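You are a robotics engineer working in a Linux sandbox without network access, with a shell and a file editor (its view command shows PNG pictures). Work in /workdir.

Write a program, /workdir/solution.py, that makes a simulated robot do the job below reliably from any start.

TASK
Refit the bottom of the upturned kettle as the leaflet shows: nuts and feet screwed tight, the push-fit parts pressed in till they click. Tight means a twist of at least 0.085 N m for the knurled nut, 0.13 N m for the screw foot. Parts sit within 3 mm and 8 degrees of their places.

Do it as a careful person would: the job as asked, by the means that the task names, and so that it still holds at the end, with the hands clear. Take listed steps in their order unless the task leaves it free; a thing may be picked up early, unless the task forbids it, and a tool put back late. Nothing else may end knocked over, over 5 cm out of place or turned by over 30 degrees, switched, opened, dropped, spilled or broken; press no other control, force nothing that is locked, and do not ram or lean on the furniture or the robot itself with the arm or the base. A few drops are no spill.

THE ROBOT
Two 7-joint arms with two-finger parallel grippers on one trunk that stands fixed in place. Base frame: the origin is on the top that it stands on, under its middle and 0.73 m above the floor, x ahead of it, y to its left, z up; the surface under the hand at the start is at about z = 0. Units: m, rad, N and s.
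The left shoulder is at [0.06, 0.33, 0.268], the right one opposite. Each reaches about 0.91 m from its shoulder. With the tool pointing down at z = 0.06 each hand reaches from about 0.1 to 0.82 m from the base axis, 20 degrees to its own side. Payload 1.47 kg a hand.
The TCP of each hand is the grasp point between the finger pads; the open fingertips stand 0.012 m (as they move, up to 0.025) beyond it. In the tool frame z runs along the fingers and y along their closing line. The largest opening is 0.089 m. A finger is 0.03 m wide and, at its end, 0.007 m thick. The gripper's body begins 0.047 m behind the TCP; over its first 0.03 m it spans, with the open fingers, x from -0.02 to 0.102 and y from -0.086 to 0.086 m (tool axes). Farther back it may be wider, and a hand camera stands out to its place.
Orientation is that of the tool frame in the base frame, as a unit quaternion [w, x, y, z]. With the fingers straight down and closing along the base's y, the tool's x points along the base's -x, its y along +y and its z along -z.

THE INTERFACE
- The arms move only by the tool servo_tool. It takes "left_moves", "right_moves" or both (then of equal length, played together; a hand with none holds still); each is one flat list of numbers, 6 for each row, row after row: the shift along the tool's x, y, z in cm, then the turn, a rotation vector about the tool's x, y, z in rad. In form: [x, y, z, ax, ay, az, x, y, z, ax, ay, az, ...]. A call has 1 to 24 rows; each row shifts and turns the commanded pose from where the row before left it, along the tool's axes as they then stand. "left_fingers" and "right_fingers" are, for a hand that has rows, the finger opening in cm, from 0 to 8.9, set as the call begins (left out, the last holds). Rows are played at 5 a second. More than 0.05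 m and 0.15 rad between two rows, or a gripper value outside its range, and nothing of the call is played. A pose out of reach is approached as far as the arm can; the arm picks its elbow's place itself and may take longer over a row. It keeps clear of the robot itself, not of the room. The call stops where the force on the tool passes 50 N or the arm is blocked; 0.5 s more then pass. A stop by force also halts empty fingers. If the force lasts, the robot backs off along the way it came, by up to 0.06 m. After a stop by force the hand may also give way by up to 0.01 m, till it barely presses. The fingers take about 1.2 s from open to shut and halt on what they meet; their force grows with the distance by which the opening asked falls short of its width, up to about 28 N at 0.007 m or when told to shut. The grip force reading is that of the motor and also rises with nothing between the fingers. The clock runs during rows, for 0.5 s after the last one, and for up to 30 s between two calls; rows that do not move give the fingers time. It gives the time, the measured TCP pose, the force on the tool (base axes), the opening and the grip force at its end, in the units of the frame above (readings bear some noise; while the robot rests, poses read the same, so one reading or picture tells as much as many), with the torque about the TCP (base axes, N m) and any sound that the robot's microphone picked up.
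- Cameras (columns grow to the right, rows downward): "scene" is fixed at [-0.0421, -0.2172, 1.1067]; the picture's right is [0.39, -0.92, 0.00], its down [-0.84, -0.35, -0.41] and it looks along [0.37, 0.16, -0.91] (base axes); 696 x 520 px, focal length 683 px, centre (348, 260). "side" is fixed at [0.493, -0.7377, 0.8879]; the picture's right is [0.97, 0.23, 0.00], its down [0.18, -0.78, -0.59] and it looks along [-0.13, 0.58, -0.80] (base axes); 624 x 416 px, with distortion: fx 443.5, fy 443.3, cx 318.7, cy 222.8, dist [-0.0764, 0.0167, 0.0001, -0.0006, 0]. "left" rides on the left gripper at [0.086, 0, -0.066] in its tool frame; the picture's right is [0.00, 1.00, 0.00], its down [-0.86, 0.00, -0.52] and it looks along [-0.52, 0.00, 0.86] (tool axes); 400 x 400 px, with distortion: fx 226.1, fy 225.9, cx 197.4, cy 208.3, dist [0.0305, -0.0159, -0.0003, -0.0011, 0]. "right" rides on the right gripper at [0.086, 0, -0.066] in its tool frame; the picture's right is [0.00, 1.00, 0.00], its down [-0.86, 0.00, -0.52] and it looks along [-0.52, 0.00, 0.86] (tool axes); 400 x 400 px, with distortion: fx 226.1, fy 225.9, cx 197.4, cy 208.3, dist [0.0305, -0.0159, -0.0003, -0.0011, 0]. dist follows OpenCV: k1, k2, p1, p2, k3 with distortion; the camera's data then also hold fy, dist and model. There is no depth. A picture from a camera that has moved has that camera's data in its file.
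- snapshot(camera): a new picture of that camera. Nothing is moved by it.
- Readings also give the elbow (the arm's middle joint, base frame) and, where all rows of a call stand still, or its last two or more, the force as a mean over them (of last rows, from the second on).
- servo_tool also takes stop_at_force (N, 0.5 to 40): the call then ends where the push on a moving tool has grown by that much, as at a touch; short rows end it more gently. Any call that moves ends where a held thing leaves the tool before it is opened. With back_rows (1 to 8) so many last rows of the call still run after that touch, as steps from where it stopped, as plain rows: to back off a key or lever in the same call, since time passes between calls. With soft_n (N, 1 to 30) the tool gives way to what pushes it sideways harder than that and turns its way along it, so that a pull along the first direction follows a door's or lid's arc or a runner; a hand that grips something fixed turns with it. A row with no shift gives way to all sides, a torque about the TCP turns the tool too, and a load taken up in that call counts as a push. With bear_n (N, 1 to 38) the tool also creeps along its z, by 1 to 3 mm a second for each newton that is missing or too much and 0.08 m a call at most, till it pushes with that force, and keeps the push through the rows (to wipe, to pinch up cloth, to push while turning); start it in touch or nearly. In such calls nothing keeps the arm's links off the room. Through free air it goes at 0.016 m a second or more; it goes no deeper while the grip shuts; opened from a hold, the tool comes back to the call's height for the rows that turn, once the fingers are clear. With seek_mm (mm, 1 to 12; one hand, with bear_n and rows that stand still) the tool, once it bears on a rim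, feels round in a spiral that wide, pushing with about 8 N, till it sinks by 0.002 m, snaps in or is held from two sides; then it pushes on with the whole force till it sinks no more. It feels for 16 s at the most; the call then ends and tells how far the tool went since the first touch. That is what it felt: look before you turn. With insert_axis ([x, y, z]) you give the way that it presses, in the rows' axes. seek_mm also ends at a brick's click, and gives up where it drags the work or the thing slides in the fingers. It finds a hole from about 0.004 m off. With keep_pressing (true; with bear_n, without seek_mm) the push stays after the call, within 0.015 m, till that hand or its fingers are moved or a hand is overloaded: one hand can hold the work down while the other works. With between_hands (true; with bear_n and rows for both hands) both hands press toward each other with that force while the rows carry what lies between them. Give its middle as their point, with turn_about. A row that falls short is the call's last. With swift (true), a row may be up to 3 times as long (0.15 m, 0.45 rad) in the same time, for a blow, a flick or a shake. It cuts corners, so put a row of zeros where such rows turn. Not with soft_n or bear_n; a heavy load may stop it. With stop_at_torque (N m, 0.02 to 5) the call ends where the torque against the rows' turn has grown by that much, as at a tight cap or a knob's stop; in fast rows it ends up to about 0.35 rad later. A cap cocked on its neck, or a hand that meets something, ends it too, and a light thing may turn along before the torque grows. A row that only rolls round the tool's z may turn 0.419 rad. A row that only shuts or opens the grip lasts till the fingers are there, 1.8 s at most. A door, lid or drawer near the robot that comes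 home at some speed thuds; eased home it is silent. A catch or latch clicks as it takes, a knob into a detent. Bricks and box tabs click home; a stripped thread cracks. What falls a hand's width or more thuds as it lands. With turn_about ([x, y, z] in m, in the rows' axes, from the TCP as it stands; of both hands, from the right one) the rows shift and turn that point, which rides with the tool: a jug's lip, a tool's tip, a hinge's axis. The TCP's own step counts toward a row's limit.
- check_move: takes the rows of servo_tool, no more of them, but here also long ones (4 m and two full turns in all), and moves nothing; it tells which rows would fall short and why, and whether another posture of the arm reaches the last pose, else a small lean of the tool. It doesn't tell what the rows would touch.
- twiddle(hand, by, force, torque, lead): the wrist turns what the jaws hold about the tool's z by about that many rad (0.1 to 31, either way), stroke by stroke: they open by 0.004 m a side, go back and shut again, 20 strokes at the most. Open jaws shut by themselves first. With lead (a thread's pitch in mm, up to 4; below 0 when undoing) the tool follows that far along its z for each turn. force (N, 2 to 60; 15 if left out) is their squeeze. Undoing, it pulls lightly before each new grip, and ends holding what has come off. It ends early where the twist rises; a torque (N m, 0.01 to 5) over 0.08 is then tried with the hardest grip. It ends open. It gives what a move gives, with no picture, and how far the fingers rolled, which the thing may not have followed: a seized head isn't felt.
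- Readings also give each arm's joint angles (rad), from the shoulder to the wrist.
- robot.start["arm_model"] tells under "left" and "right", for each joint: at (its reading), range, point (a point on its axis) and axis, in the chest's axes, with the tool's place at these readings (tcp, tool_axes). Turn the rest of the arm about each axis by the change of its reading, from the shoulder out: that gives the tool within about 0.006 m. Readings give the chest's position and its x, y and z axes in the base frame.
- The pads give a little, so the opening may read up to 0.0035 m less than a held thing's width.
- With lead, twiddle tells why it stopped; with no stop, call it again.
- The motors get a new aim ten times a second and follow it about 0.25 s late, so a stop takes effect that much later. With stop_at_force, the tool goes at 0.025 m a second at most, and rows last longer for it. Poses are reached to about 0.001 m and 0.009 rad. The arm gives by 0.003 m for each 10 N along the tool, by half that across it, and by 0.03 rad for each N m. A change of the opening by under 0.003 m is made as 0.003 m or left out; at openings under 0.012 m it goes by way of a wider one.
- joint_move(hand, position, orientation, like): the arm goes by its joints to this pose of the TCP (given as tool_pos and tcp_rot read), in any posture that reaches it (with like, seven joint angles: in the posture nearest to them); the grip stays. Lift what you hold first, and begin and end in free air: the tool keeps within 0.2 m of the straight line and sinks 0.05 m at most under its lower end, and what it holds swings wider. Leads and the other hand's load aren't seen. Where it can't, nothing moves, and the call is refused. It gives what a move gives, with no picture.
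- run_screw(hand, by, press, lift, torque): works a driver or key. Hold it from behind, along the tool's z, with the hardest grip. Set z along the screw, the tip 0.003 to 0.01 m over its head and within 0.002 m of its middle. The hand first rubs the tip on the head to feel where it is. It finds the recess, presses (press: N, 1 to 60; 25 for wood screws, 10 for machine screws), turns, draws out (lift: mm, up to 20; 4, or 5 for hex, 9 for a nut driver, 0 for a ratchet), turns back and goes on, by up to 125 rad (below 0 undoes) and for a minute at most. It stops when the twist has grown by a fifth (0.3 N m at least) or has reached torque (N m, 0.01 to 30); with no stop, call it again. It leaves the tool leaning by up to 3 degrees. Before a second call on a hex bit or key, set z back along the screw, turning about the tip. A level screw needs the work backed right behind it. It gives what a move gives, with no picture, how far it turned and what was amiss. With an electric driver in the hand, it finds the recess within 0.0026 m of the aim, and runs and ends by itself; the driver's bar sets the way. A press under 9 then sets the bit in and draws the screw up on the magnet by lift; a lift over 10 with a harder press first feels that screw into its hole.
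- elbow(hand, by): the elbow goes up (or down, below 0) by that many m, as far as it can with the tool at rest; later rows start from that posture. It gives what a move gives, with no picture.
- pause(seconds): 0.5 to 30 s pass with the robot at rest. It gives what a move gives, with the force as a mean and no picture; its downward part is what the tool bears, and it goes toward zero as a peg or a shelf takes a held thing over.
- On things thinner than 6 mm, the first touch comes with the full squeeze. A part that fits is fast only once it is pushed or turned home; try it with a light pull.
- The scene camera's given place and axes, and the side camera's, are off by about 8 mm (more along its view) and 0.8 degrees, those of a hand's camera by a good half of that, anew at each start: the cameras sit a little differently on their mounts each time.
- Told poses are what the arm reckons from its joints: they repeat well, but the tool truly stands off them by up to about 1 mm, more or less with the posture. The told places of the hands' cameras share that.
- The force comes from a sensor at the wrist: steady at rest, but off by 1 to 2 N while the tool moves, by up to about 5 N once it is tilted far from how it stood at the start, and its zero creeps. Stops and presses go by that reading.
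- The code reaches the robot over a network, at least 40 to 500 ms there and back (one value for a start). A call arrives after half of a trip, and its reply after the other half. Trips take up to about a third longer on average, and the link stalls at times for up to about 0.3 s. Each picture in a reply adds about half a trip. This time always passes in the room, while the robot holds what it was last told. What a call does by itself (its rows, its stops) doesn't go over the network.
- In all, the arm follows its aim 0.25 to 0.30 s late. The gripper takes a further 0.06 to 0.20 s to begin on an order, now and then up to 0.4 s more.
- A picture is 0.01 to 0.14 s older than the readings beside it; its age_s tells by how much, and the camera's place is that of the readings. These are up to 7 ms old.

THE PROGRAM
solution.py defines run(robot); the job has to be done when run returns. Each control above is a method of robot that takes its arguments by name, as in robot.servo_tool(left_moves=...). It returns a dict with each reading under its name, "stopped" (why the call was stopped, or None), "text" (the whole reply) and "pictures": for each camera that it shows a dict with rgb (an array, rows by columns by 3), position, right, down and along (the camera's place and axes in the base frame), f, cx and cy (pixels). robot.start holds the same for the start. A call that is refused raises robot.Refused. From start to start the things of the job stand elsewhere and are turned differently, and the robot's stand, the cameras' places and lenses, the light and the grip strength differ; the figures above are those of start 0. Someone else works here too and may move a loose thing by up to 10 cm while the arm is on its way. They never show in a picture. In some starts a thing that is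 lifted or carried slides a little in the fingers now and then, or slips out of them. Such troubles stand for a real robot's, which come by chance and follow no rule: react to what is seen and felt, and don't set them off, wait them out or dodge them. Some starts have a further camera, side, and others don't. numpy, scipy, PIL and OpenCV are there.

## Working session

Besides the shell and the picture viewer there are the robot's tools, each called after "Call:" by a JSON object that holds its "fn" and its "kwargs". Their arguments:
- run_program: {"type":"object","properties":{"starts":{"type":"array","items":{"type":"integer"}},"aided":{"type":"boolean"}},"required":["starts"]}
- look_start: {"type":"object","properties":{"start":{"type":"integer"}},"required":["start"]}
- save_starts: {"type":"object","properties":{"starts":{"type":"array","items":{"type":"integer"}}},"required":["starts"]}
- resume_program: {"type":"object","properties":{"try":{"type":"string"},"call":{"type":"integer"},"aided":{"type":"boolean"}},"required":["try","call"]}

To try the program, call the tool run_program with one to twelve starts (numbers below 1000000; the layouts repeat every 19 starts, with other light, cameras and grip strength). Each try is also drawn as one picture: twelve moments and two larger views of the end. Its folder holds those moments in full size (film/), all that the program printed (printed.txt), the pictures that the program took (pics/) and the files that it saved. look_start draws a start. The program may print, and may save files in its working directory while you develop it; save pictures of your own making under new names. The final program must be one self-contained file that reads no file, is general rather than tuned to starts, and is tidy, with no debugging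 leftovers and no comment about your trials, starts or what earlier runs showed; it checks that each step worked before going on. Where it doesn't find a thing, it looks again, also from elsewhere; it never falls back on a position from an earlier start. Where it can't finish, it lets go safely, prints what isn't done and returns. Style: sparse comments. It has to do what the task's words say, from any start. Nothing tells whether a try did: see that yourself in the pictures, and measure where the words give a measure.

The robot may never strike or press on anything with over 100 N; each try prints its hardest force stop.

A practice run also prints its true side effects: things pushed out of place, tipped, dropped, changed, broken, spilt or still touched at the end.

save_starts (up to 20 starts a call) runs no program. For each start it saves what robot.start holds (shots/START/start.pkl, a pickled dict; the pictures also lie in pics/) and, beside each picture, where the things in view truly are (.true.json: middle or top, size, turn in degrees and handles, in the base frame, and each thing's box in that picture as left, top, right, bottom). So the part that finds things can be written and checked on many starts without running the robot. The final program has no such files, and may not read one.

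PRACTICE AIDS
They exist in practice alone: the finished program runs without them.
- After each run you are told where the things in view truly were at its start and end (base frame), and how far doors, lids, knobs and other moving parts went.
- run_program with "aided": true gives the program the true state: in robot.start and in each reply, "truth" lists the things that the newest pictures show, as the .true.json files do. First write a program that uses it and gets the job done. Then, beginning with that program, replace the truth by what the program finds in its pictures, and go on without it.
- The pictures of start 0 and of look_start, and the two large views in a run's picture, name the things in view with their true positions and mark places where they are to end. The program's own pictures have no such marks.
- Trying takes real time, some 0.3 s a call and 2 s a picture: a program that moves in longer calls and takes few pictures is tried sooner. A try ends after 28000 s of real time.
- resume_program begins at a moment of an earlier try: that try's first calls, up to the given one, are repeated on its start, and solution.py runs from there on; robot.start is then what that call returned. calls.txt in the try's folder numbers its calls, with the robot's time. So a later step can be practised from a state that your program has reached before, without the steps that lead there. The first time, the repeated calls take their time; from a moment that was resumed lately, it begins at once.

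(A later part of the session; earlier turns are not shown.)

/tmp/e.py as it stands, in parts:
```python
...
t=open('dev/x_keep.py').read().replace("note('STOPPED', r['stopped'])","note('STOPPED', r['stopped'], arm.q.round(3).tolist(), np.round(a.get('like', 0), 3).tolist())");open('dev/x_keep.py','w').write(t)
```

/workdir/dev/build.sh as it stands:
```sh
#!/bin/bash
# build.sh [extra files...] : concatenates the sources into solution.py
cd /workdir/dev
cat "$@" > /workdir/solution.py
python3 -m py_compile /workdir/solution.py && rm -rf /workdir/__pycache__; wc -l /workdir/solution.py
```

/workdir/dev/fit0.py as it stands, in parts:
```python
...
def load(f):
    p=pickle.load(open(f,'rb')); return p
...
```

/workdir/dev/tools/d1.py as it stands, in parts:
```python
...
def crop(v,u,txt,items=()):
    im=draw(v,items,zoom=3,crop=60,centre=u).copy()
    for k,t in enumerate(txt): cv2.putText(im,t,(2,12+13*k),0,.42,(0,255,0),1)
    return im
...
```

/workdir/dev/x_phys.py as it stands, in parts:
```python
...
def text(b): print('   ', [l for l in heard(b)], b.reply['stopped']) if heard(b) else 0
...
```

View /tmp/end.png

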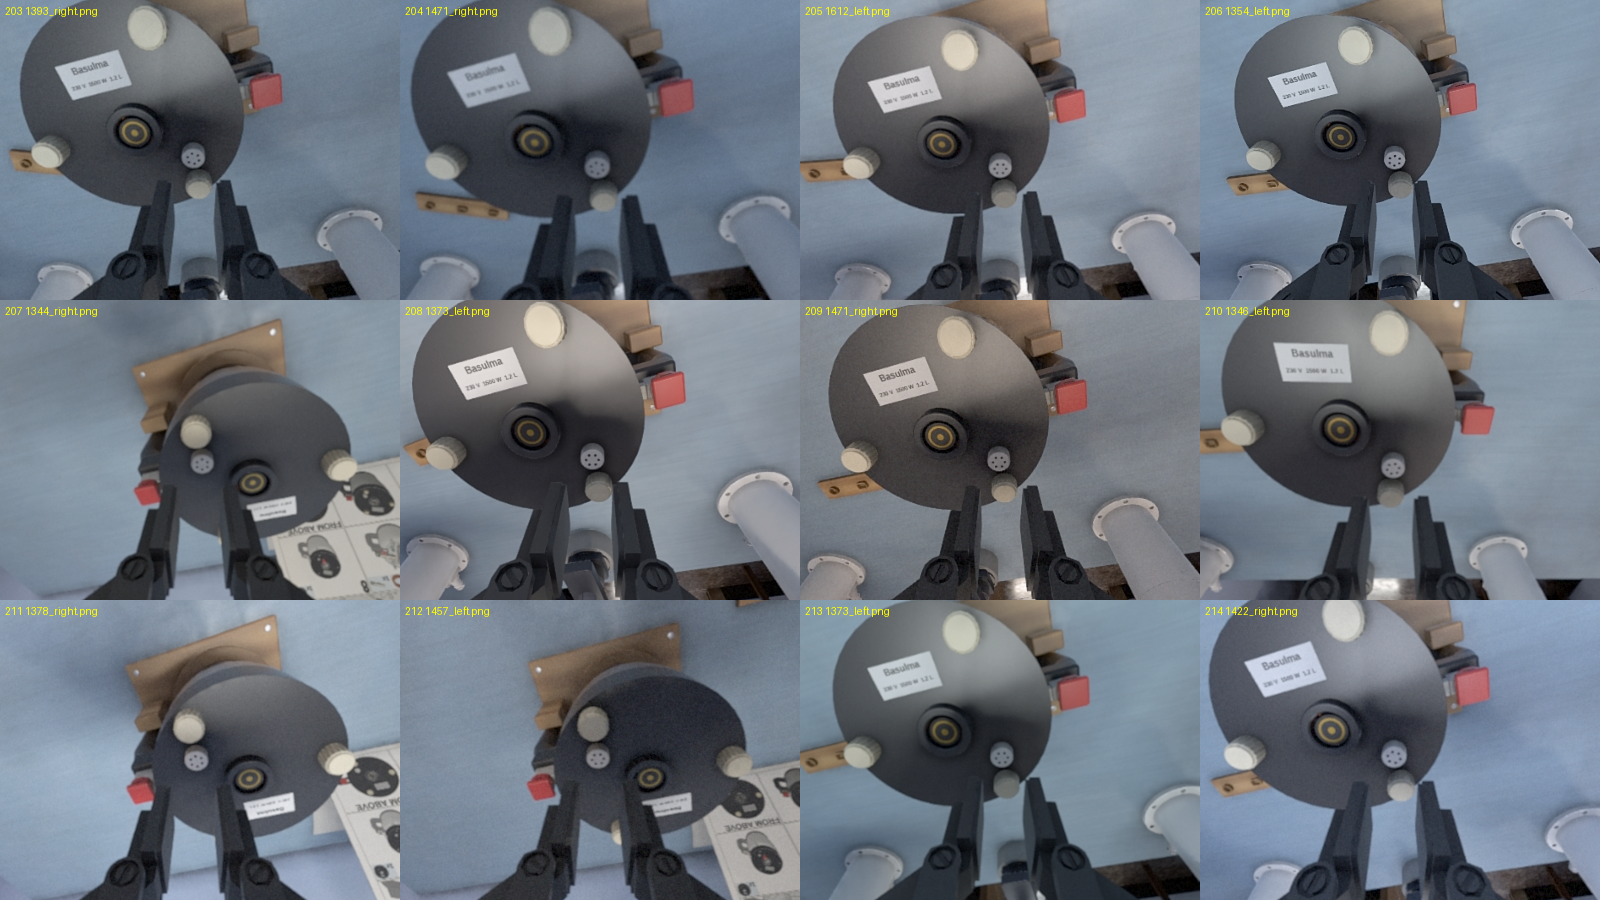

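View /tmp/in.png

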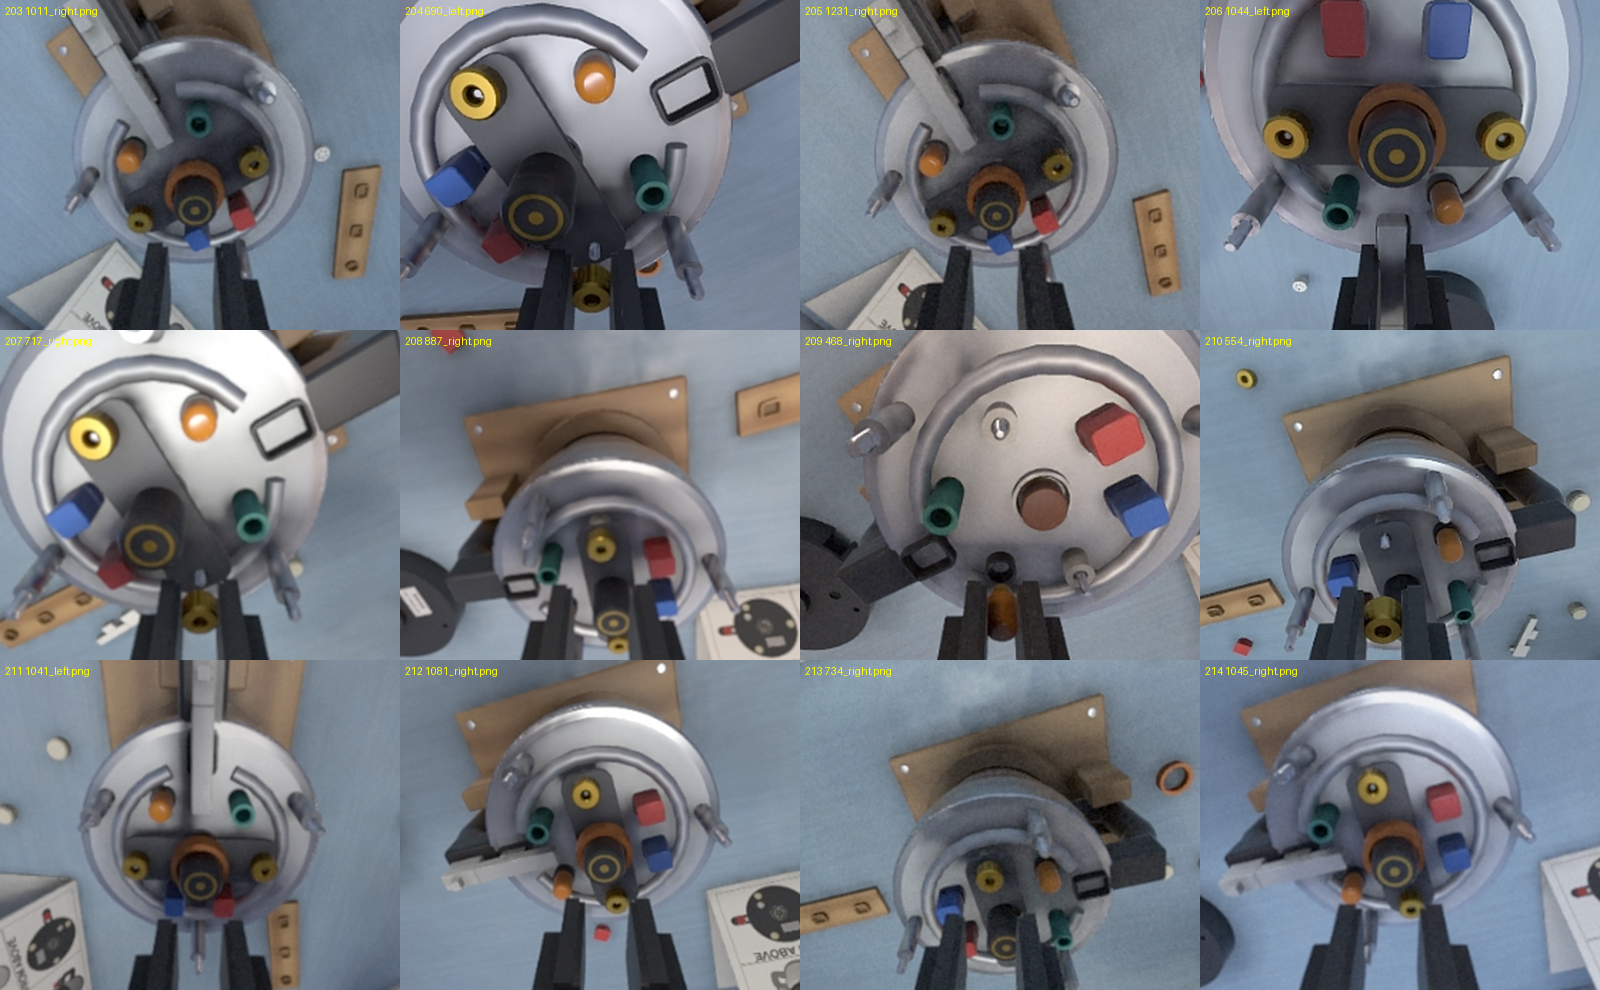

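```bash
cd /workdir && cat > /tmp/inm2.py <<'E'
import glob, json, sys, numpy as np, cv2
from PIL import Image, ImageDraw
num=lambda p:int(p.split('/')[-1].split('_')[0])
starts=[204,207,208,209,210,213]
W=Image.new('RGB',(3*500,2*412))
for i,s in enumerate(starts):
    d=f'runs/077_start{s}'
    for p in sorted(glob.glob(d+'/pics/*t.png'),key=num)[::-1]:
        a=cv2.cvtColor(cv2.imread(p),cv2.COLOR_BGR2HSV).astype(int)
        h,sa,v=a[...,0],a[...,1],a[...,2]
        g=((h>70)&(h<98)&(sa>100)&(v>25)&(v<130)).sum(); b=((h>108)&(h<122)&(sa>140)&(v>40)).sum(); o=((h>4)&(h<18)&(sa>130)&(v>50))[120:280,120:280].sum()
        if g>25 and b>25 and o>120: break
    im=Image.open(p).convert('RGB').crop((60,60,340,291)).resize((500,412),Image.LANCZOS).point(lambda v:255*(v/255)**0.75); ImageDraw.Draw(im).text((5,5),f"{d[-3:]} {p.split('/')[-1]}",fill=(255,255,0))
    W.paste(im,(i%3*500,i//3*412))
W.save('/tmp/in.png')
E
python3 /tmp/inm2.py
cat > /tmp/legs.py <<'E'
import pickle, glob, numpy as np
L=[]
for f in sorted(glob.glob('runs/082_start*/legs.pkl')):
    l=pickle.load(open(f,'rb'))
    for x in l: x['run']=f
    L+=l
print(len(L)); print(L[0]['text']); print(L[5]['text'])
L=[l for l in L if 'dt' in l]
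dq=np.array([np.abs(l['q1']-l['q0']) for l in L]); dt=np.array([l['dt'] for l in L])
m=dq.max(1)
for lo,hi in zip(np.arange(0,6,0.3),np.arange(0.3,6.3,0.3)):
    k=(m>=lo)&(m<hi)
    if k.any(): print(round(lo,1),k.sum(),np.percentile(dt[k],[0,10,50,90,100]).round(2))
E
python3 /tmp/legs.py
```

```text
942
time_s: 3.6
left_tool_pos: [0.375, 0.1131, 0.3333]
left_tcp_rot: [0.0, -0.642, 0.766, 0.0]
left_ft_force: [0.1, 0.2, 0.0]
left_torque: [-0.03, 0.01, -0.01]
left_gripper_width: 0.0887
left_gripper_force: 0.2
left_joint angles: [0.826, -0.332, -0.185, 2.068, -0.061, 1.401, -1.086]
left_elbow: [0.0349, 0.371, 0.562]
right_tool_pos: [0.3533, -0.1693, 0.3515]
right_tcp_rot: [0.0, 0.0, 1.0, 0.002]
right_ft_force: [0.0, 0.1, -0.1]
right_torque: [-0.01, 0.0, 0.0]
right_gripper_width: 0.0887
right_gripper_force: 0.1
right_joint angles: [1.1, -0.552, -0.435, 2.14, -0.22, 1.51, -2.407]
right_elbow: [0.028, -0.4409, 0.5429]
chest position: [0.0001, -0.0002, 0.2678]
chest axes: [[1.0, 0.0, 0.0], [0.0, 1.0, 0.0], [0.0, 0.0, 1.0]]
[]
0.0 112 [0.9 1.  1.1 1.3 1.9]
0.3 67 [1.2 1.3 1.5 1.7 2.3]
0.6 99 [1.5 1.6 1.8 2.1 2.6]
0.9 118 [1.8 2.  2.2 2.3 3. ]
1.2 129 [2.1 2.3 2.5 2.7 3.4]
1.5 78 [2.5 2.6 2.8 3.  3.7]
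1.8 60 [2.8 3.  3.1 3.3 3.9]
2.1 75 [3.2 3.3 3.5 3.6 4.3]
2.4 45 [3.5  3.64 3.8  4.   4.6 ]
2.7 35 [3.9  4.   4.2  4.36 4.4 ]
3.0 31 [4.3 4.4 4.5 4.7 5.3]
3.3 25 [4.6  4.6  4.8  5.02 5.4 ]
3.6 17 [4.9  4.96 5.2  5.3  5.4 ]
3.9 14 [5.3  5.4  5.5  5.94 6.2 ]
4.2 8 [5.5  5.64 5.85 5.93 6.  ]
4.5 11 [6.  6.  6.2 6.4 7. ]
4.8 10 [6.2  6.29 6.4  6.85 7.3 ]
5.1 7 [6.7  6.7  6.8  6.94 7.  ]
5.4 2 [7.1 7.1 7.1 7.1 7.1]
```

View /tmp/in.png

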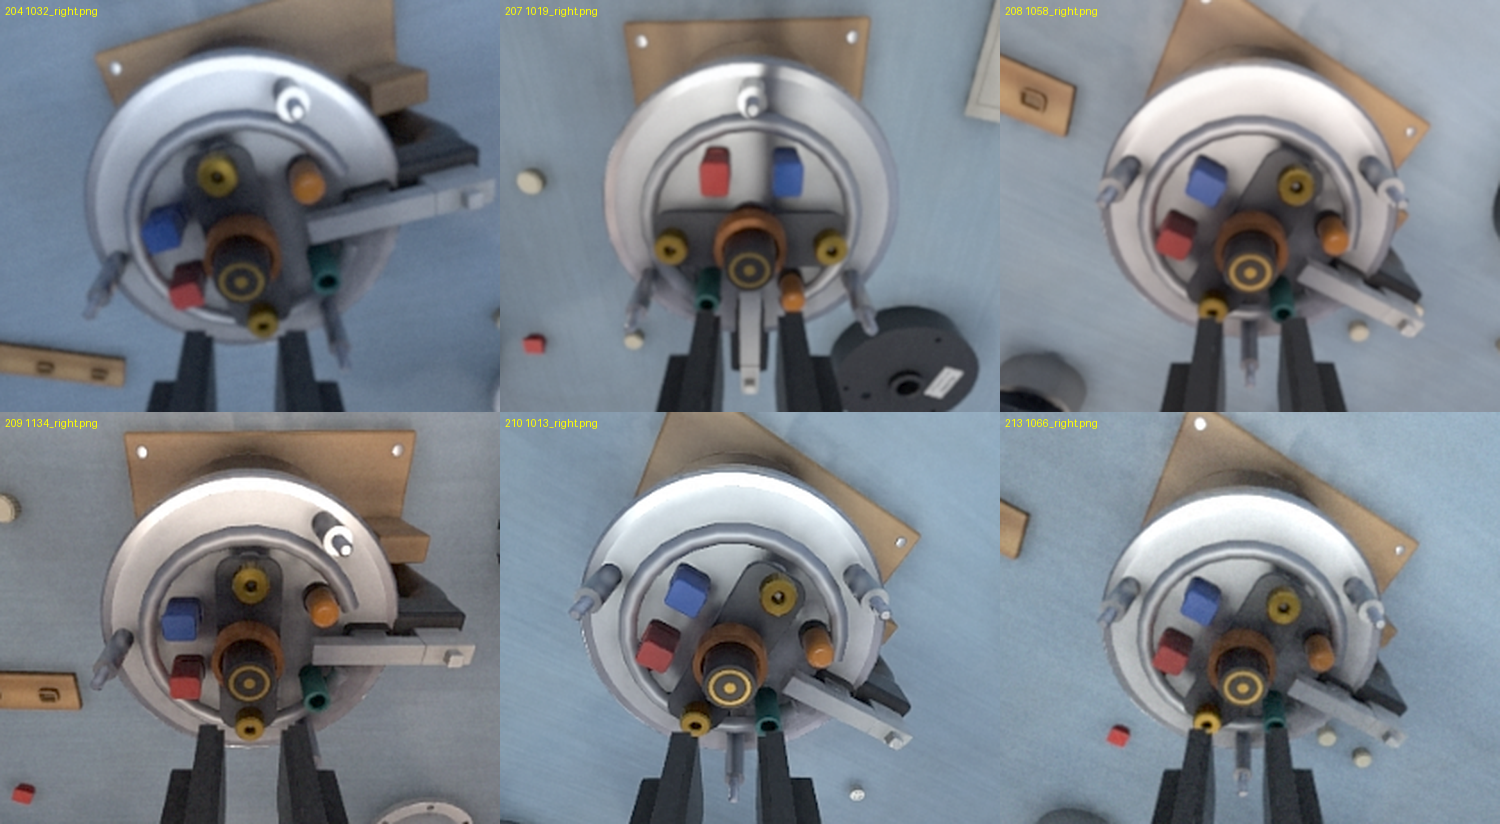

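```bash
cd /workdir && cat >> /tmp/legs.py <<'E'
np.set_printoptions(precision=2,suppress=True,linewidth=200)
runs=np.array([l['run'] for l in L])
res=np.zeros(len(L))
for r in set(runs):
    k=runs==r
    p=np.polyfit(m[k],dt[k],1)
    for _ in range(3):
        e=dt-np.polyval(p,m); kk=k&(e<0.3); p=np.polyfit(m[kk],dt[kk],1)
    res[k]=(dt-np.polyval(p,m))[k]; print(r,p,res[kk].std())
print(np.histogram(res,np.arange(-0.4,1.3,0.1)))
for i in np.flatnonzero(res>0.35):
    l=L[i]; print(runs[i][14:17],l['hand'][0],round(res[i],2),l['q0'],l['q1'],round(np.abs(l['q1']-l['like']).max(),2))
dl=np.array([np.abs(l['q1']-l['like']).max() for l in L]); print(np.percentile(dl,[50,90,99,100]))
E
python3 /tmp/legs.py | sed -n '41,200p'
```

```text
runs/082_start195/legs.pkl [1.1  1.01] 0.058226228560282825
runs/082_start191/legs.pkl [1.11 0.99] 0.07068270374327239
runs/082_start200/legs.pkl [1.11 0.81] 0.060780919050227165
runs/082_start202/legs.pkl [1.11 1.14] 0.05408320319214921
runs/082_start194/legs.pkl [1.11 0.99] 0.059208394910841504
runs/082_start201/legs.pkl [1.11 0.93] 0.06348332217138404
(array([  0,   0,  23, 482, 329,  63,   5,   2,   0,   0,   0,  27,  10,   1,   0,   0]), array([-0.4, -0.3, -0.2, -0.1, -0. ,  0.1,  0.2,  0.3,  0.4,  0.5,  0.6,  0.7,  0.8,  0.9,  1. ,  1.1,  1.2]))
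191 r 0.84 [-0.53  0.77 -0.06  1.45 -0.47  1.55  2.54] [-0.55  0.77 -0.08  1.39 -0.48  1.58  2.48] 0.02
191 r 0.74 [-0.55  0.77 -0.08  1.39 -0.48  1.58  2.48] [-1.97  0.38  1.18  1.78 -0.37  1.23  2.12] 0.07
191 r 0.71 [-1.23  0.31  0.32  2.23  0.57  1.18 -2.55] [-1.21  0.26  0.34  2.16  0.59  1.27 -2.46] 0.02
194 l 0.86 [ 0.64  0.19  0.09  1.59  0.15  1.56 -2.44] [ 0.02 -0.45 -0.01  1.35 -0.    2.2  -1.49] 0.02
194 r 0.77 [-0.38  0.02  0.05  1.73 -0.    1.39  0.92] [-0.55  0.27 -0.05  2.14  0.14  1.24  0.17] 0.05
194 r 0.81 [-0.66 -0.03 -0.09  2.56 -0.    0.61 -1.75] [-0.27  0.04  0.23  2.56  2.24 -0.7   2.22] 0.12
194 r 0.78 [-0.78 -0.43  0.34  1.97  0.14  1.59 -0.95] [-1.84  0.94  1.07  1.64 -0.46  1.44 -2.26] 0.03
194 r 0.78 [-0.46  0.1  -0.03  2.65  1.96 -0.54 -0.79] [ 0.07 -0.29  0.08  2.16  1.71  0.12 -0.24] 0.03
194 r 0.82 [ 0.07 -0.29  0.08  2.16  1.71  0.12 -0.24] [-0.32  0.28 -0.45  1.45  0.07  1.07  1.46] 0.05
194 r 0.78 [-0.33  0.53 -0.44  1.9  -0.17  1.44  2.66] [ 0.68 -0.57 -1.4   1.85 -0.57  1.43 -2.32] 0.01
195 r 0.74 [-1.09 -0.28  0.02  2.15  0.01  1.27  0.3 ] [-0.46  0.3  -0.01  2.2  -0.55  1.3  -0.46] 0.01
195 r 0.81 [-0.46  0.3  -0.01  2.2  -0.56  1.29 -0.46] [-0.35 -1.04 -0.4   2.71 -0.35  1.45 -0.68] 0.0
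200 r 0.74 [ 0.32 -0.39 -0.57  2.12 -0.22  1.36  1.84] [-0.63 -0.04 -0.49  2.66  0.81  1.06  0.55] 0.09
200 r 0.35 [-0.45 -0.17  0.18  1.93  0.72 -0.07  2.39] [-0.78  0.64  0.3   2.03  1.56 -0.85  2.43] 0.05
200 r 0.83 [-0.59  0.23  0.02  2.23 -0.49  1.06  2.52] [-0.64  0.09 -0.03  2.24 -0.49  1.14  2.37] 0.05
200 r 0.79 [-1.73 -0.07  1.    2.57  0.11  0.61  2.8 ] [-0.36 -0.48 -0.4   2.43 -0.2   1.17 -1.16] 0.0
200 r 0.79 [-0.45 -0.13 -0.02  2.15 -0.    1.12 -0.38] [-0.86  0.33 -0.03  2.08 -0.39  1.15 -0.55] 0.03
200 r 0.76 [-0.86  0.33 -0.03  2.08 -0.39  1.15 -0.55] [-0.35 -0.12 -0.36  2.73 -1.37  0.34  1.9 ] 0.04
201 r 0.8 [ 0.63 -0.18  0.12  1.85  0.02  1.48 -1.48] [ 0.6  -0.04  0.    2.01  0.    1.17 -2.54] 0.01
201 r 0.77 [ 0.6  -0.04  0.    2.01  0.    1.17 -2.54] [ 0.59 -0.21  0.    2.14 -0.02  0.96  0.07] 0.01
201 r 0.77 [-1.55  0.05  0.78  1.78 -0.04  1.33 -2.66] [-1.74  0.41  1.08  2.33 -0.31  1.45 -2.9 ] 0.02
201 r 0.8 [-1.07 -0.81  0.36  2.63  0.27  1.31 -0.53] [-0.52 -0.09  0.35  2.72 -0.61  1.15  2.7 ] 0.0
201 r 0.8 [ 0.28 -0.75 -0.39  2.59 -0.27  1.27 -0.1 ] [-0.95  0.73  0.35  1.73  0.67  1.37 -2.42] 0.0
201 r 0.91 [-0.95  0.68  0.37  1.62  0.67  1.49 -2.3 ] [-1.01  0.24  0.3   2.35  1.22  0.73  0.82] 0.05
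201 r 0.78 [-0.01 -0.26 -0.13  1.96  0.75  0.02  0.21] [-0.78  0.12 -0.04  2.35  0.05  1.19  0.05] 0.04
201 r 0.78 [-0.78  0.12 -0.04  2.35  0.05  1.19  0.05] [-0.78  0.04 -0.04  2.37  0.04  1.26  0.05] 0.01
201 r 0.78 [-1.07  0.1   0.8   1.77 -0.08  1.31 -2.2 ] [-1.27  0.73  0.68  1.61 -0.25  1.45 -2.66] 0.02
201 r 0.79 [-1.27  0.73  0.68  1.61 -0.25  1.45 -2.66] [-1.41  0.28  0.59  1.71 -0.17  1.2   2.11] 0.11
201 r 0.73 [-0.18  0.15 -0.41  2.35  0.09  0.65  2.67] [ 0.15 -0.06 -0.02  1.9  -0.    1.3   1.63] 0.13
201 r 0.73 [ 0.15 -0.06 -0.02  1.9  -0.    1.3   1.63] [ 0.11  0.36 -0.36  2.2  -1.2   0.64 -0.93] 0.04
201 r 0.8 [-1.29  0.04  0.28  1.83  0.41  0.41  2.63] [-1.52 -0.27  1.07  2.13  0.26  1.15  2.69] 0.04
201 r 0.87 [-0.88 -0.12 -0.02  2.68 -0.64 -0.53  0.39] [-0.84  0.32  0.35  2.21  0.81  0.48  1.42] 0.01
201 r 0.76 [-0.84  0.32  0.35  2.21  0.81  0.48  1.42] [-1.07  0.67  0.38  1.6   0.68  0.99 -1.94] 0.03
201 r 0.78 [ 1.05  0.35 -0.88  2.48 -0.28  1.35  2.71] [ 0.99 -0.1  -0.75  1.91 -0.07  1.31  1.99] 0.03
201 r 0.8 [ 0.99 -0.1  -0.75  1.91 -0.07  1.31  1.99] [ 0.09 -0.07 -0.57  2.57  0.1   1.13  0.2 ] 0.17
202 r 0.78 [-1.87  0.12  0.62  2.5   0.47  1.21 -2.71] [-1.34 -0.35  0.61  2.15  0.2   1.28 -2.1 ] 0.09
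202 r 0.8 [-1.34 -0.35  0.61  2.15  0.2   1.28 -2.1 ] [-0.15 -0.34 -0.39  2.89 -1.11  0.7  -1.  ] 0.01
202 r 0.79 [-0.18 -0.12 -0.07  2.14 -0.01  1.12 -0.22] [-0.72 -0.06 -0.2   2.59 -0.02  0.6   1.01] 0.2
202 r 0.72 [-0.7  -0.59  0.01  2.53  0.01  1.19  2.69] [-1.01  0.62  0.32  1.78  0.59  1.16  0.86] 0.03
[0.03 0.09 0.26 0.52]
```

```bash
cd /workdir && sed -n '885,905p' runs/077_start204/calls.txt | cut -c1-400; for r in 078 079 080 081; do echo == $r; head -30 runs/${r}_start204/printed.txt | cut -c1-300; done
```

```text
885 1590.4 s joint_move
886 1592.8 s joint_move
887 1596.1 s joint_move
888 1597.5 s joint_move
889 1598.9 s pause
890 1599.4 s snapshot
891 1602.5 s servo_tool
892 1604.5 s servo_tool
893 1606.9 s servo_tool
894 1608.5 s servo_tool
895 1612.3 s joint_move
896 1615.7 s joint_move
897 1622.7 s joint_move
898 1624.1 s pause
899 1624.5 s snapshot
900 1626.3 s servo_tool
901 1627.7 s servo_tool
902 1629.1 s servo_tool
903 1630.4 s servo_tool
904 1632.3 s servo_tool
905 1633.9 s servo_tool
== 078
time_s: 1622.7
left_tool_pos: [0.4071, 0.2677, 0.0747]
left_tcp_rot: [-0.431, 0.431, 0.752, 0.251]
left_ft_force: [0.6, -0.1, -1.0]
left_torque: [0.12, 0.12, 0.05]
left_gripper_width: 0.072
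left_gripper_force: 27.1
left_joint angles: [0.867, 0.613, -0.407, 1.93, -0.307, 1.546, 2.677]
left_elbow: [0.21, 0.1849, 0.4802]
right_tool_pos: [0.286, -0.3301, 0.5844]
right_tcp_rot: [-0.015, 0.732, -0.681, 0.015]
right_ft_force: [0.0, -0.5, 0.4]
right_torque: [0.05, -0.02, -0.01]
right_gripper_width: 0.0309
right_gripper_force: 0.0
right_joint angles: [-0.024, -0.452, 0.01, 1.354, 0.007, 2.197, 1.489]
right_elbow: [-0.0209, -0.3278, 0.5538]
chest position: [0.0, -0.0001, 0.2679]
chest axes: [[1.0, -0.0001, 0.0], [0.0001, 1.0, 0.0], [0.0, 0.0, 1.0]]
hardest press of base, trunk or arm so far: 56 N
stops so far: 1
== 079
stopped (left hand): the arm was blocked (forearm on something outside); the commanded pose is now the measured one
time_s: 1615.7
left_tool_pos: [0.3946, 0.2222, 0.1398]
left_tcp_rot: [-0.077, 0.93, 0.239, 0.268]
left_ft_force: [0.9, -0.3, -0.9]
left_torque: [0.05, 0.03, 0.04]
left_gripper_width: 0.072
left_gripper_force: 27.2
left_joint angles: [1.271, -0.534, -0.731, 2.773, -1.204, 0.927, 1.923]
left_elbow: [0.059, 0.4509, 0.5402]
right_tool_pos: [0.286, -0.3301, 0.5843]
right_tcp_rot: [-0.015, 0.732, -0.681, 0.015]
right_ft_force: [-0.2, -0.4, 0.4]
right_torque: [0.04, -0.04, 0.0]
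right_gripper_width: 0.0309
right_gripper_force: 0.0
right_joint angles: [-0.024, -0.452, 0.01, 1.354, 0.007, 2.197, 1.489]
right_elbow: [-0.0209, -0.3268, 0.5548]
the left forearm leant on something, up to 57 N
chest position: [0.0, -0.0001, 0.2679]
chest axes: [[1.0, 0.0, 0.0], [0.0, 1.0, 0.0], [0.0, 0.0, 1.0]]
hardest press of base, trunk or arm so far: 56 N
stops so far: 1
stopped (left hand): the arm was blocked (forearm on something outside); the commanded pose is now the measured one
== 080
['    8.8    6 WALLS [(0.64, array([0.793, 0.209]), (-0.1)), (0.59, array([0.336, 0.558]), (91.4)), (0.05, array([ 0.33 , -0.061]), (-86.6))]', '   82.8   36 WALLS [(0.63, array([0.779, 0.204]), (0.6)), (0.54, array([0.334, 0.543]), (90.6)), (0.07, array([ 0.321, -0.339]), (-94.9))]']
Tightened to (N m): nothing
Not done: ceramic spacer, ceramic spacer, thermal cut-out, blue link, red link, steam pipe, pilot light, kettle control, knurled nut, knurled nut, coupler seal, switch arm, bottom cover, screw foot, screw foot, screw foot, switch paddle, vent cap
sim 91 real 65 cpu 18 seeks 0
== 081
None
time_s: 1612.3
left_tool_pos: [0.3942, 0.1894, 0.1746]
left_tcp_rot: [-0.247, 0.754, 0.424, 0.436]
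left_ft_force: [0.8, -0.6, -0.9]
left_torque: [0.11, 0.0, 0.12]
left_gripper_width: 0.072
left_gripper_force: 27.2
left_joint angles: [1.881, 0.031, -0.942, 2.419, -0.93, 1.393, 2.475]
left_elbow: [0.088, 0.2789, 0.5602]
right_tool_pos: [0.2861, -0.33, 0.5843]
right_tcp_rot: [-0.015, 0.732, -0.681, 0.015]
right_ft_force
```

```bash
cd /workdir && cat dev/lab.py; cat dev/b.sh; cat dev/final.sh; ls dev/src; grep -n "def called" -A14 dev/src/*.py dev/*.py | head -40; grep -l "blocked" runs/*/printed.txt
```

```text
import os;os.environ.setdefault('OMP_NUM_THREADS','1');os.environ.setdefault('OPENBLAS_NUM_THREADS','1')
import glob,pickle,time,sys,json
for _f in sorted(glob.glob('/workdir/dev/src/*.py')): exec(compile(open(_f).read(),_f,'exec'))
sys.path.insert(0,'/workdir/dev')
from mont import mont
def load(f): return pickle.load(open(f,'rb'))
CAL0=dict(zip(('left','right'),load('/workdir/dev/cal0.pkl')))
class Snap: pass
def state(p):
    st=p['state'];h=min(('left','right'),key=lambda h:size(np.array(st[h+'_tool_pos'])-p['position']));a=Snap();w,x,y,z=st[h+'_tcp_rot']
    a.name=h;a.pose=at(*st[h+'_tool_pos']);a.pose[:3,:3]=Rotation.from_quat([x,y,z,w]).as_matrix();a.opening=min(st[h+'_gripper_width'],.0889);return a
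def view0(f,cal=CAL0):
    p=load(f);a=state(p);v=View(p,cal[a.name],hand_solids(a));v.arm=a;return v
def draw(v,items,zoom=3,crop=None,centre=None):
    im=cv2.resize(np.uint8(v.rgb[:,:,::-1]),None,fx=zoom,fy=zoom,interpolation=cv2.INTER_CUBIC);allp=[]
    for k,(pose,body) in enumerate(items):
        uv=v.project(carry(pose,shown_edges(v,body,pose,[o for j,o in enumerate(items) if j!=k])[0]));allp.append(uv)
        for u in uv: cv2.circle(im,tuple(int(a*16) for a in (u+.5)*zoom-.5),13,[(0,255,0),(0,255,255),(255,0,255)][k%3],-1,cv2.LINE_AA,4)
    if crop:
        if centre is None: centre=(allp[0].min(0)+allp[0].max(0))/2 if len(allp[0]) else (200,200)
        c=np.clip(centre,crop/2,400-crop/2).astype(int)-crop//2; im=im[c[1]*zoom:(c[1]+crop)*zoom,c[0]*zoom:(c[0]+crop)*zoom]
    return im
KET=at(0.40485,-0.12038,0.1547,-np.pi/2)
def show(T): return f'{(T[:3,3]*1000).round(2)} yaw {heading(T)/DEG:.2f}'
STARTS=list(range(19))+[19,22,27,1008,5003]
def sviews(i):
    s=load(f'/workdir/shots/{i}/start.pkl');out=[]
    for h in('left','right'):
        p=dict(s['pictures'][h]);p['state']=s;a=state(p);v=View(p,screens=hand_solids(a));v.arm=a;out.append(v)
    return out
def rview(run,n,lens=None):
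    p=load(f'/workdir/runs/{run}/v{n:03d}.pkl');h=p['hand'];st=p['state']
    class R: pass
    r=R();r.start=dict(st);r.start['arm_model']=ARM_MODEL(run)
    b=Scene(r);arm=b.arms[h=='right'];arm.lens=p['lens'] if lens is None else lens[h]
    v=b.view(arm,p);v.truth=p['truth'];v.body=b;return v
def ARM_MODEL(run):
    return load('/workdir/shots/0/start.pkl')['arm_model']
RUNS=[f'032_start{i}' for i in (3,4,5,7,8,10,12,14,15,16,17,18)]
def scene_of(run): return load(f'/workdir/runs/{run}/scene.pkl')
def nviews(run): return len(glob.glob(f'/workdir/runs/{run}/v*.pkl'))
def sv(run,n,sc=None):
    sc=sc or scene_of(run);v=rview(run,n,sc['lens']);b=v.body
    b.kettle,b.leaflet,b.walls,b.room=sc['kettle'],sc['leaflet'],sc['walls'],sc['room'];return v
def note(*a): print(*a) if os.environ.get('V') else None
def called(*a): pass
def keep(*a): pass
KN={k.name:k for k in KINDS+[COVER]}
np.set_printoptions(precision=3,suppress=True,linewidth=170)
def replay(run,n):
    """A Fitter as it stood at picture n, and that view."""
    p=load(f'/workdir/runs/{run}/v{n:03d}.pkl');sc=p['scene']
    class R: pass
    r=R();r.start=dict(p['state']);r.start['arm_model']=ARM_MODEL(run)
    f=f'/workdir/runs/{run}/model.pkl'
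    if os.path.exists(f): r.start['arm_model']=load(f)
    b=Fitter(r);b.kettle,b.leaflet,b.walls,b.room,b.bare=sc['kettle'],sc['leaflet'],sc['walls'],sc['room'],sc['bare']
    b.fitted=STEPS[:sc['fitted']];b.loose=[Thing(KN[k],T,t) for k,T,t in sc['loose']]
    for a,q in zip(b.arms,sc['parking']): a.lens=sc['lens'][a.name];a.parking=q
    arm=b.arms[p['hand']=='right']
    if sc['held']: t=Thing(KN[sc['held'][0]],sc['held'][1],1);t.width=sc['held'][2];arm.hold(t)
    v=b.view(arm,p);v.truth=p['truth'];return b,v
def tdesc(t): return f"{t.kind.name} {(t.middle*1000).round()} z{t.pose[2,:3].round(0)} {t.trust:.2f}"
#!/bin/bash
cd /workdir/dev; ./build.sh src/*.py x_keep.py "$@"
#!/bin/bash
cd /workdir/dev; ./build.sh src/*.py; sed -i '/# DEV/d' ../solution.py; python3 -m py_compile ../solution.py; wc -l ../solution.py
a_geo.py
b_arm.py
c_move.py
d_parts.py
e_see.py
f_find.py
g_spot.py
h_scene.py
i_grasp.py
j_job.py
dev/lab.py:46:def called(*a): pass
dev/lab.py-47-def keep(*a): pass
dev/lab.py-48-KN={k.name:k for k in KINDS+[COVER]}
dev/lab.py-49-np.set_printoptions(precision=3,suppress=True,linewidth=170)
dev/lab.py-50-def replay(run,n):
dev/lab.py-51-    """A Fitter as it stood at picture n, and that view."""
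dev/lab.py-52-    p=load(f'/workdir/runs/{run}/v{n:03d}.pkl');sc=p['scene']
dev/lab.py-53-    class R: pass
dev/lab.py-54-    r=R();r.start=dict(p['state']);r.start['arm_model']=ARM_MODEL(run)
dev/lab.py-55-    f=f'/workdir/runs/{run}/model.pkl'
dev/lab.py-56-    if os.path.exists(f): r.start['arm_model']=load(f)
dev/lab.py-57-    b=Fitter(r);b.kettle,b.leaflet,b.walls,b.room,b.bare=sc['kettle'],sc['leaflet'],sc['walls'],sc['room'],sc['bare']
dev/lab.py-58-    b.fitted=STEPS[:sc['fitted']];b.loose=[Thing(KN[k],T,t) for k,T,t in sc['loose']]
dev/lab.py-59-    for a,q in zip(b.arms,sc['parking']): a.lens=sc['lens'][a.name];a.parking=q
dev/lab.py-60-    arm=b.arms[p['hand']=='right']
--
dev/x_keep.py:11:def called(b, control, a):
dev/x_keep.py-12-    b.calls = getattr(b, 'calls', 0) + 1
dev/x_keep.py-13-    r = b.reply; h = a.get('hand') or ('left' if 'left_moves' in a else 'right' if 'right_moves' in a else getattr(b, 'lasthand', 'left')); b.lasthand = h
dev/x_keep.py-14-    arm = b.arms[h == 'right']
dev/x_keep.py-15-    open('calls_dev.txt', 'a').write('%7.1f %4d %s %s p %s w %.1f g %.1f F %s M %s %s | %s | %s\n' % (r['time_s'], b.calls, control[:5], h[0], (arm.pose[:3, 3] * 1000).round(1), r[h + '_gripper_width'] * 1000, r[h + '_gripper_force'], arm.force, arm.torque,
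dev/x_keep.py-16-        {k: (len(v) // 6 if k.endswith('moves') else round(v, 2)) for k, v in a.items() if k not in ('hand', 'position', 'orientation', 'like')}, r['stopped'], r.get('heard')))
dev/x_keep.py-17-    if r.get('heard') and 'snap' not in str(r['heard']): note('HEARD', r['heard'])
dev/x_keep.py-18-    if r['stopped'] and ('stop_at_force' not in a and 'stop_at_torque' not in a or 'its limit' in r['stopped']): note('STOPPED', r['stopped'], arm.q.round(3).tolist(), np.round(a.get('like', 0), 3).tolist())
dev/x_keep.py-19-def keep(b, arm, reply, tag=''):
dev/x_keep.py-20-    b.n = getattr(b, 'n', 0) + 1; b.calls = getattr(b, 'calls', 0) + 1
dev/x_keep.py-21-    d = dict(reply['pictures'][arm.name]); d['state'] = {k: v for k, v in b.reply.items() if k not in ('pictures', 'text', 'truth')}
dev/x_keep.py-22-    d['truth'] = reply.get('truth'); d['hand'] = arm.name; d['lens'] = arm.lens
dev/x_keep.py-23-    d['scene'] = dict(kettle=b.kettle, leaflet=b.leaflet, walls=b.walls, room=b.room, lens={a.name: a.lens for a in b.arms}, fitted=len(b.fitted), parking=[a.parking for a in b.arms],
dev/x_keep.py-24-                      loose=[(t.kind.name, t.pose, t.trust) for t in b.loose], bare=b.bare, held=arm.held and (arm.held.kind.name, arm.held.pose, arm.held.width))
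dev/x_keep.py-25-    pickle.dump(d, open('v%03d.pkl' % b.n, 'wb'))
runs/002_start0/printed.txt
runs/003_start0/printed.txt
runs/006_start0/printed.txt
runs/077_start204/printed.txt
runs/079_start204/printed.txt
```

```bash
cd /workdir && cat dev/src/b_*.py | sed -n '1,140p'
```

```text
# ---------------------------------------------------------------- the robot's body

CAMERA = np.array([0.086, 0.0, -0.066])
PAD = 15.5 * MM

# Balls round the links with the arm straight up: link, ahead, outward, up, radius.
LINKS = np.array([
    (0, 0, 0, 20, 64), (0, 0, 0, 95, 56), (0, 0, 0, 165, 56), (1, 0, 0, 225, 56), (1, 0, 0, 272, 58),
    (2, 0, -80, 275, 58), (2, 0, -80, 365, 58), (2, 0, -20, 385, 55), (2, 0, 0, 450, 50),
    (3, 10, -10, 505, 52), (3, 52, -30, 561, 56),
    (4, 52, 55, 561, 54), (4, 5, 55, 605, 54), (4, -30, 55, 635, 54),
    (4, -25, 0, 650, 50), (4, -25, 0, 705, 48), (4, -25, 0, 755, 48),
    (5, -25, 45, 805, 40), (5, -25, 72, 855, 40), (5, -25, 72, 905, 46),
    (6, -25, 0, 903, 50), (6, -65, 0, 903, 50), (6, -101, 0, 880, 50), (6, -101, 0, 935, 48), (6, -101, 0, 985, 44)])


def fingertip(opening):
    """How far the fingertips stand beyond the TCP."""
    swing = 0.035465 - (0.0889 - opening) / 2
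    return np.sqrt(0.055 ** 2 - swing ** 2) - 0.03004


def finger_balls(opening, fine=True):
    tip, gap = fingertip(opening) / MM, opening / 2 / MM
    if fine:
        rows = [(x, gap + y, tip - z, 1) for x in np.linspace(-14.5, 14.5, 7)
                for y, z in ((1, 1), (6, 1), (1, 6), (6, 6), (1, 12), (13, 12), (1, 19), (13, 19), (13, 27), (13, 36))]
    else:
        rows = [(x, gap + y, tip - z, r) for x in (-9, 9) for y, z, r in ((4, 6, 9), (7, 20, 11), (7, 36, 11))]
    return np.array([(x, s * y, z, r) for s in (-1, 1) for x, y, z, r in rows]) * MM


def palm_balls(opening):
    gap = opening / 2 / MM
    rows = [(0, s * y, z, r) for s in (-1, 1) for y, z, r in ((gap + 12, -28, 19), (gap * 0.7 + 33, -46, 22), (gap * 0.8 + 30, -66, 22))]
    rows += [(x, y, z, 17) for x in (-17, 17) for y in (-34, 0, 34) for z in (-63, -95, -130)]
    rows += [(93, 0, -80, 20), (70, 0, -99, 12), (48, 0, -114, 12), (0, 0, -150, 45)]
    rows += [(-46, y, z, 15) for y in (-10, 10) for z in (-93, -108)]
    return np.array(rows) * MM


class Arm:
    def __init__(self, name, start):
        model = start["arm_model"][name]
        self.name = name
        self.side = 1 if name == "left" else -1
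        chest = np.array(start["chest position"])
        self.zero = np.array(model["at"])
        self.low, self.high = np.array(model["range"]).T
        self.pivots = np.array(model["point"]) + chest
        self.axes = np.array(model["axis"]) / size(np.array(model["axis"]))[:, None]
        self.rest = at(*(np.array(model["tcp"]) + chest))
        self.rest[:3, :3] = Rotation.from_matrix(np.array(model["tool_axes"]).T).as_matrix()
        self.skews = np.array([np.cross(np.eye(3), axis) for axis in self.axes])
        self.base = self.pivots[0] * (1, 1, 0)
        upright = self.chain(np.zeros((1, 7)))[0]
        self.balls = np.array([carry(inv(upright[link]), self.base + np.array([x, self.side * y, z]) * MM)
                               for link, x, y, z, _ in LINKS])
        self.radii = LINKS[:, 4] * MM
        self.lens = np.eye(4)
        self.load = np.zeros((0, 4))
        self.q = self.pose = self.opening = self.force = self.torque = self.parking = self.held = None

    def hold(self, thing):
        """Notes what is between the fingers, with its pose in the tool's frame."""
        self.held, rims = thing, [np.zeros((0, 3))]
        for prism in thing.kind.body[thing.kind.body[:, 7] == 0] if thing else []:
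            rim = outline(prism, 0.02)[0][::1 if prism[2] > 0.02 else 3]
            rims += [carry(thing.pose, np.c_[rim, np.full(len(rim), z)]) for z in prism[5:7]]
        self.load = np.insert(np.vstack(rims), 3, 3 * MM, axis=1)

    def chain(self, Q):
        angle = (Q - self.zero)[..., None, None]
        steps = np.tile(np.eye(4), (len(Q), 7, 1, 1))
        R = np.eye(3) + np.sin(angle) * self.skews + (1 - np.cos(angle)) * (self.skews @ self.skews)
        steps[..., :3, :3] = R
        steps[..., :3, 3] = self.pivots - (R @ self.pivots[..., None])[..., 0]
        out = np.tile(np.eye(4), (len(Q), 8, 1, 1))
        for i in range(7):
            out[:, i + 1] = out[:, i] @ steps[:, i]
        return out

    def tool(self, Q):
        return self.chain(Q)[:, 7] @ self.rest

    def link_centres(self, chain):
        T = chain[:, LINKS[:, 0]]
        return (T[..., :3, :3] @ self.balls[..., None])[..., 0] + T[..., :3, 3]

    def solve(self, goals, seeds, rounds=14):
        """Joint angles for tool poses, keeping each seed's upper-arm twist; also which of them are good."""
        Q = np.array(seeds, float)
        free = [0, 1, 3, 4, 5]
        for _ in range(rounds):
            chain = self.chain(Q)
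            T = chain[:, 7] @ self.rest
            z = T[:, :3, 2]
            error = np.c_[goals[:, :3, 3] - T[:, :3, 3], 0.3 * (goals[:, :3, 2] - z)]
            joints = chain[:, free]
            axes = (joints[..., :3, :3] @ self.axes[free, :, None])[..., 0]
            pivots = (joints[..., :3, :3] @ self.pivots[free, :, None])[..., 0] + joints[..., :3, 3]
            J = np.concatenate([np.cross(axes, T[:, None, :3, 3] - pivots), 0.3 * np.cross(axes, z[:, None])], -1)
            step = np.linalg.solve(J @ J.transpose(0, 2, 1) + 2e-5 * np.eye(5), J @ error[..., None])[..., 0]
            Q[:, free] += step * np.minimum(1, 0.6 / (np.abs(step).max(1, keepdims=True) + 1e-9))
            Q[:, [0, 4]] = wrap(Q[:, [0, 4]])
            Q[:, :6] = np.clip(Q[:, :6], self.low[:6], self.high[:6])
        T = self.tool(Q)
        roll = np.arctan2((goals[:, :3, 0] * T[:, :3, 1]).sum(1), (goals[:, :3, 0] * T[:, :3, 0]).sum(1))
        Q[:, 6] = wrap(Q[:, 6] - self.side * roll)
        exact = (size(goals[:, :3, 3] - T[:, :3, 3]) < 0.5 * MM) & (size(goals[:, :3, 2] - T[:, :3, 2]) < 0.003)
        return Q, exact & (self.slack(Q) > 0.04)

    def slack(self, Q):
        return np.minimum(Q - self.low, self.high - Q).min(-1)

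    def seeds(self, goal):
        reach = goal[:3, 3] - 0.2 * goal[:3, 2] - self.base
        bearing = -self.side * np.arctan2(reach[1], reach[0])
        wrists = [(0, 1.0)] if goal[2, 2] < -0.95 else [(0, 1.0), (0, -0.7), (1.3, 0.9), (-1.3, 0.9)]
        return [(bearing - twist, -0.2, twist, 2.2, roll, bend, 0)
                for twist in (0, 0.35, 0.7, 1.1, -0.4, -0.9) for roll, bend in wrists]
```

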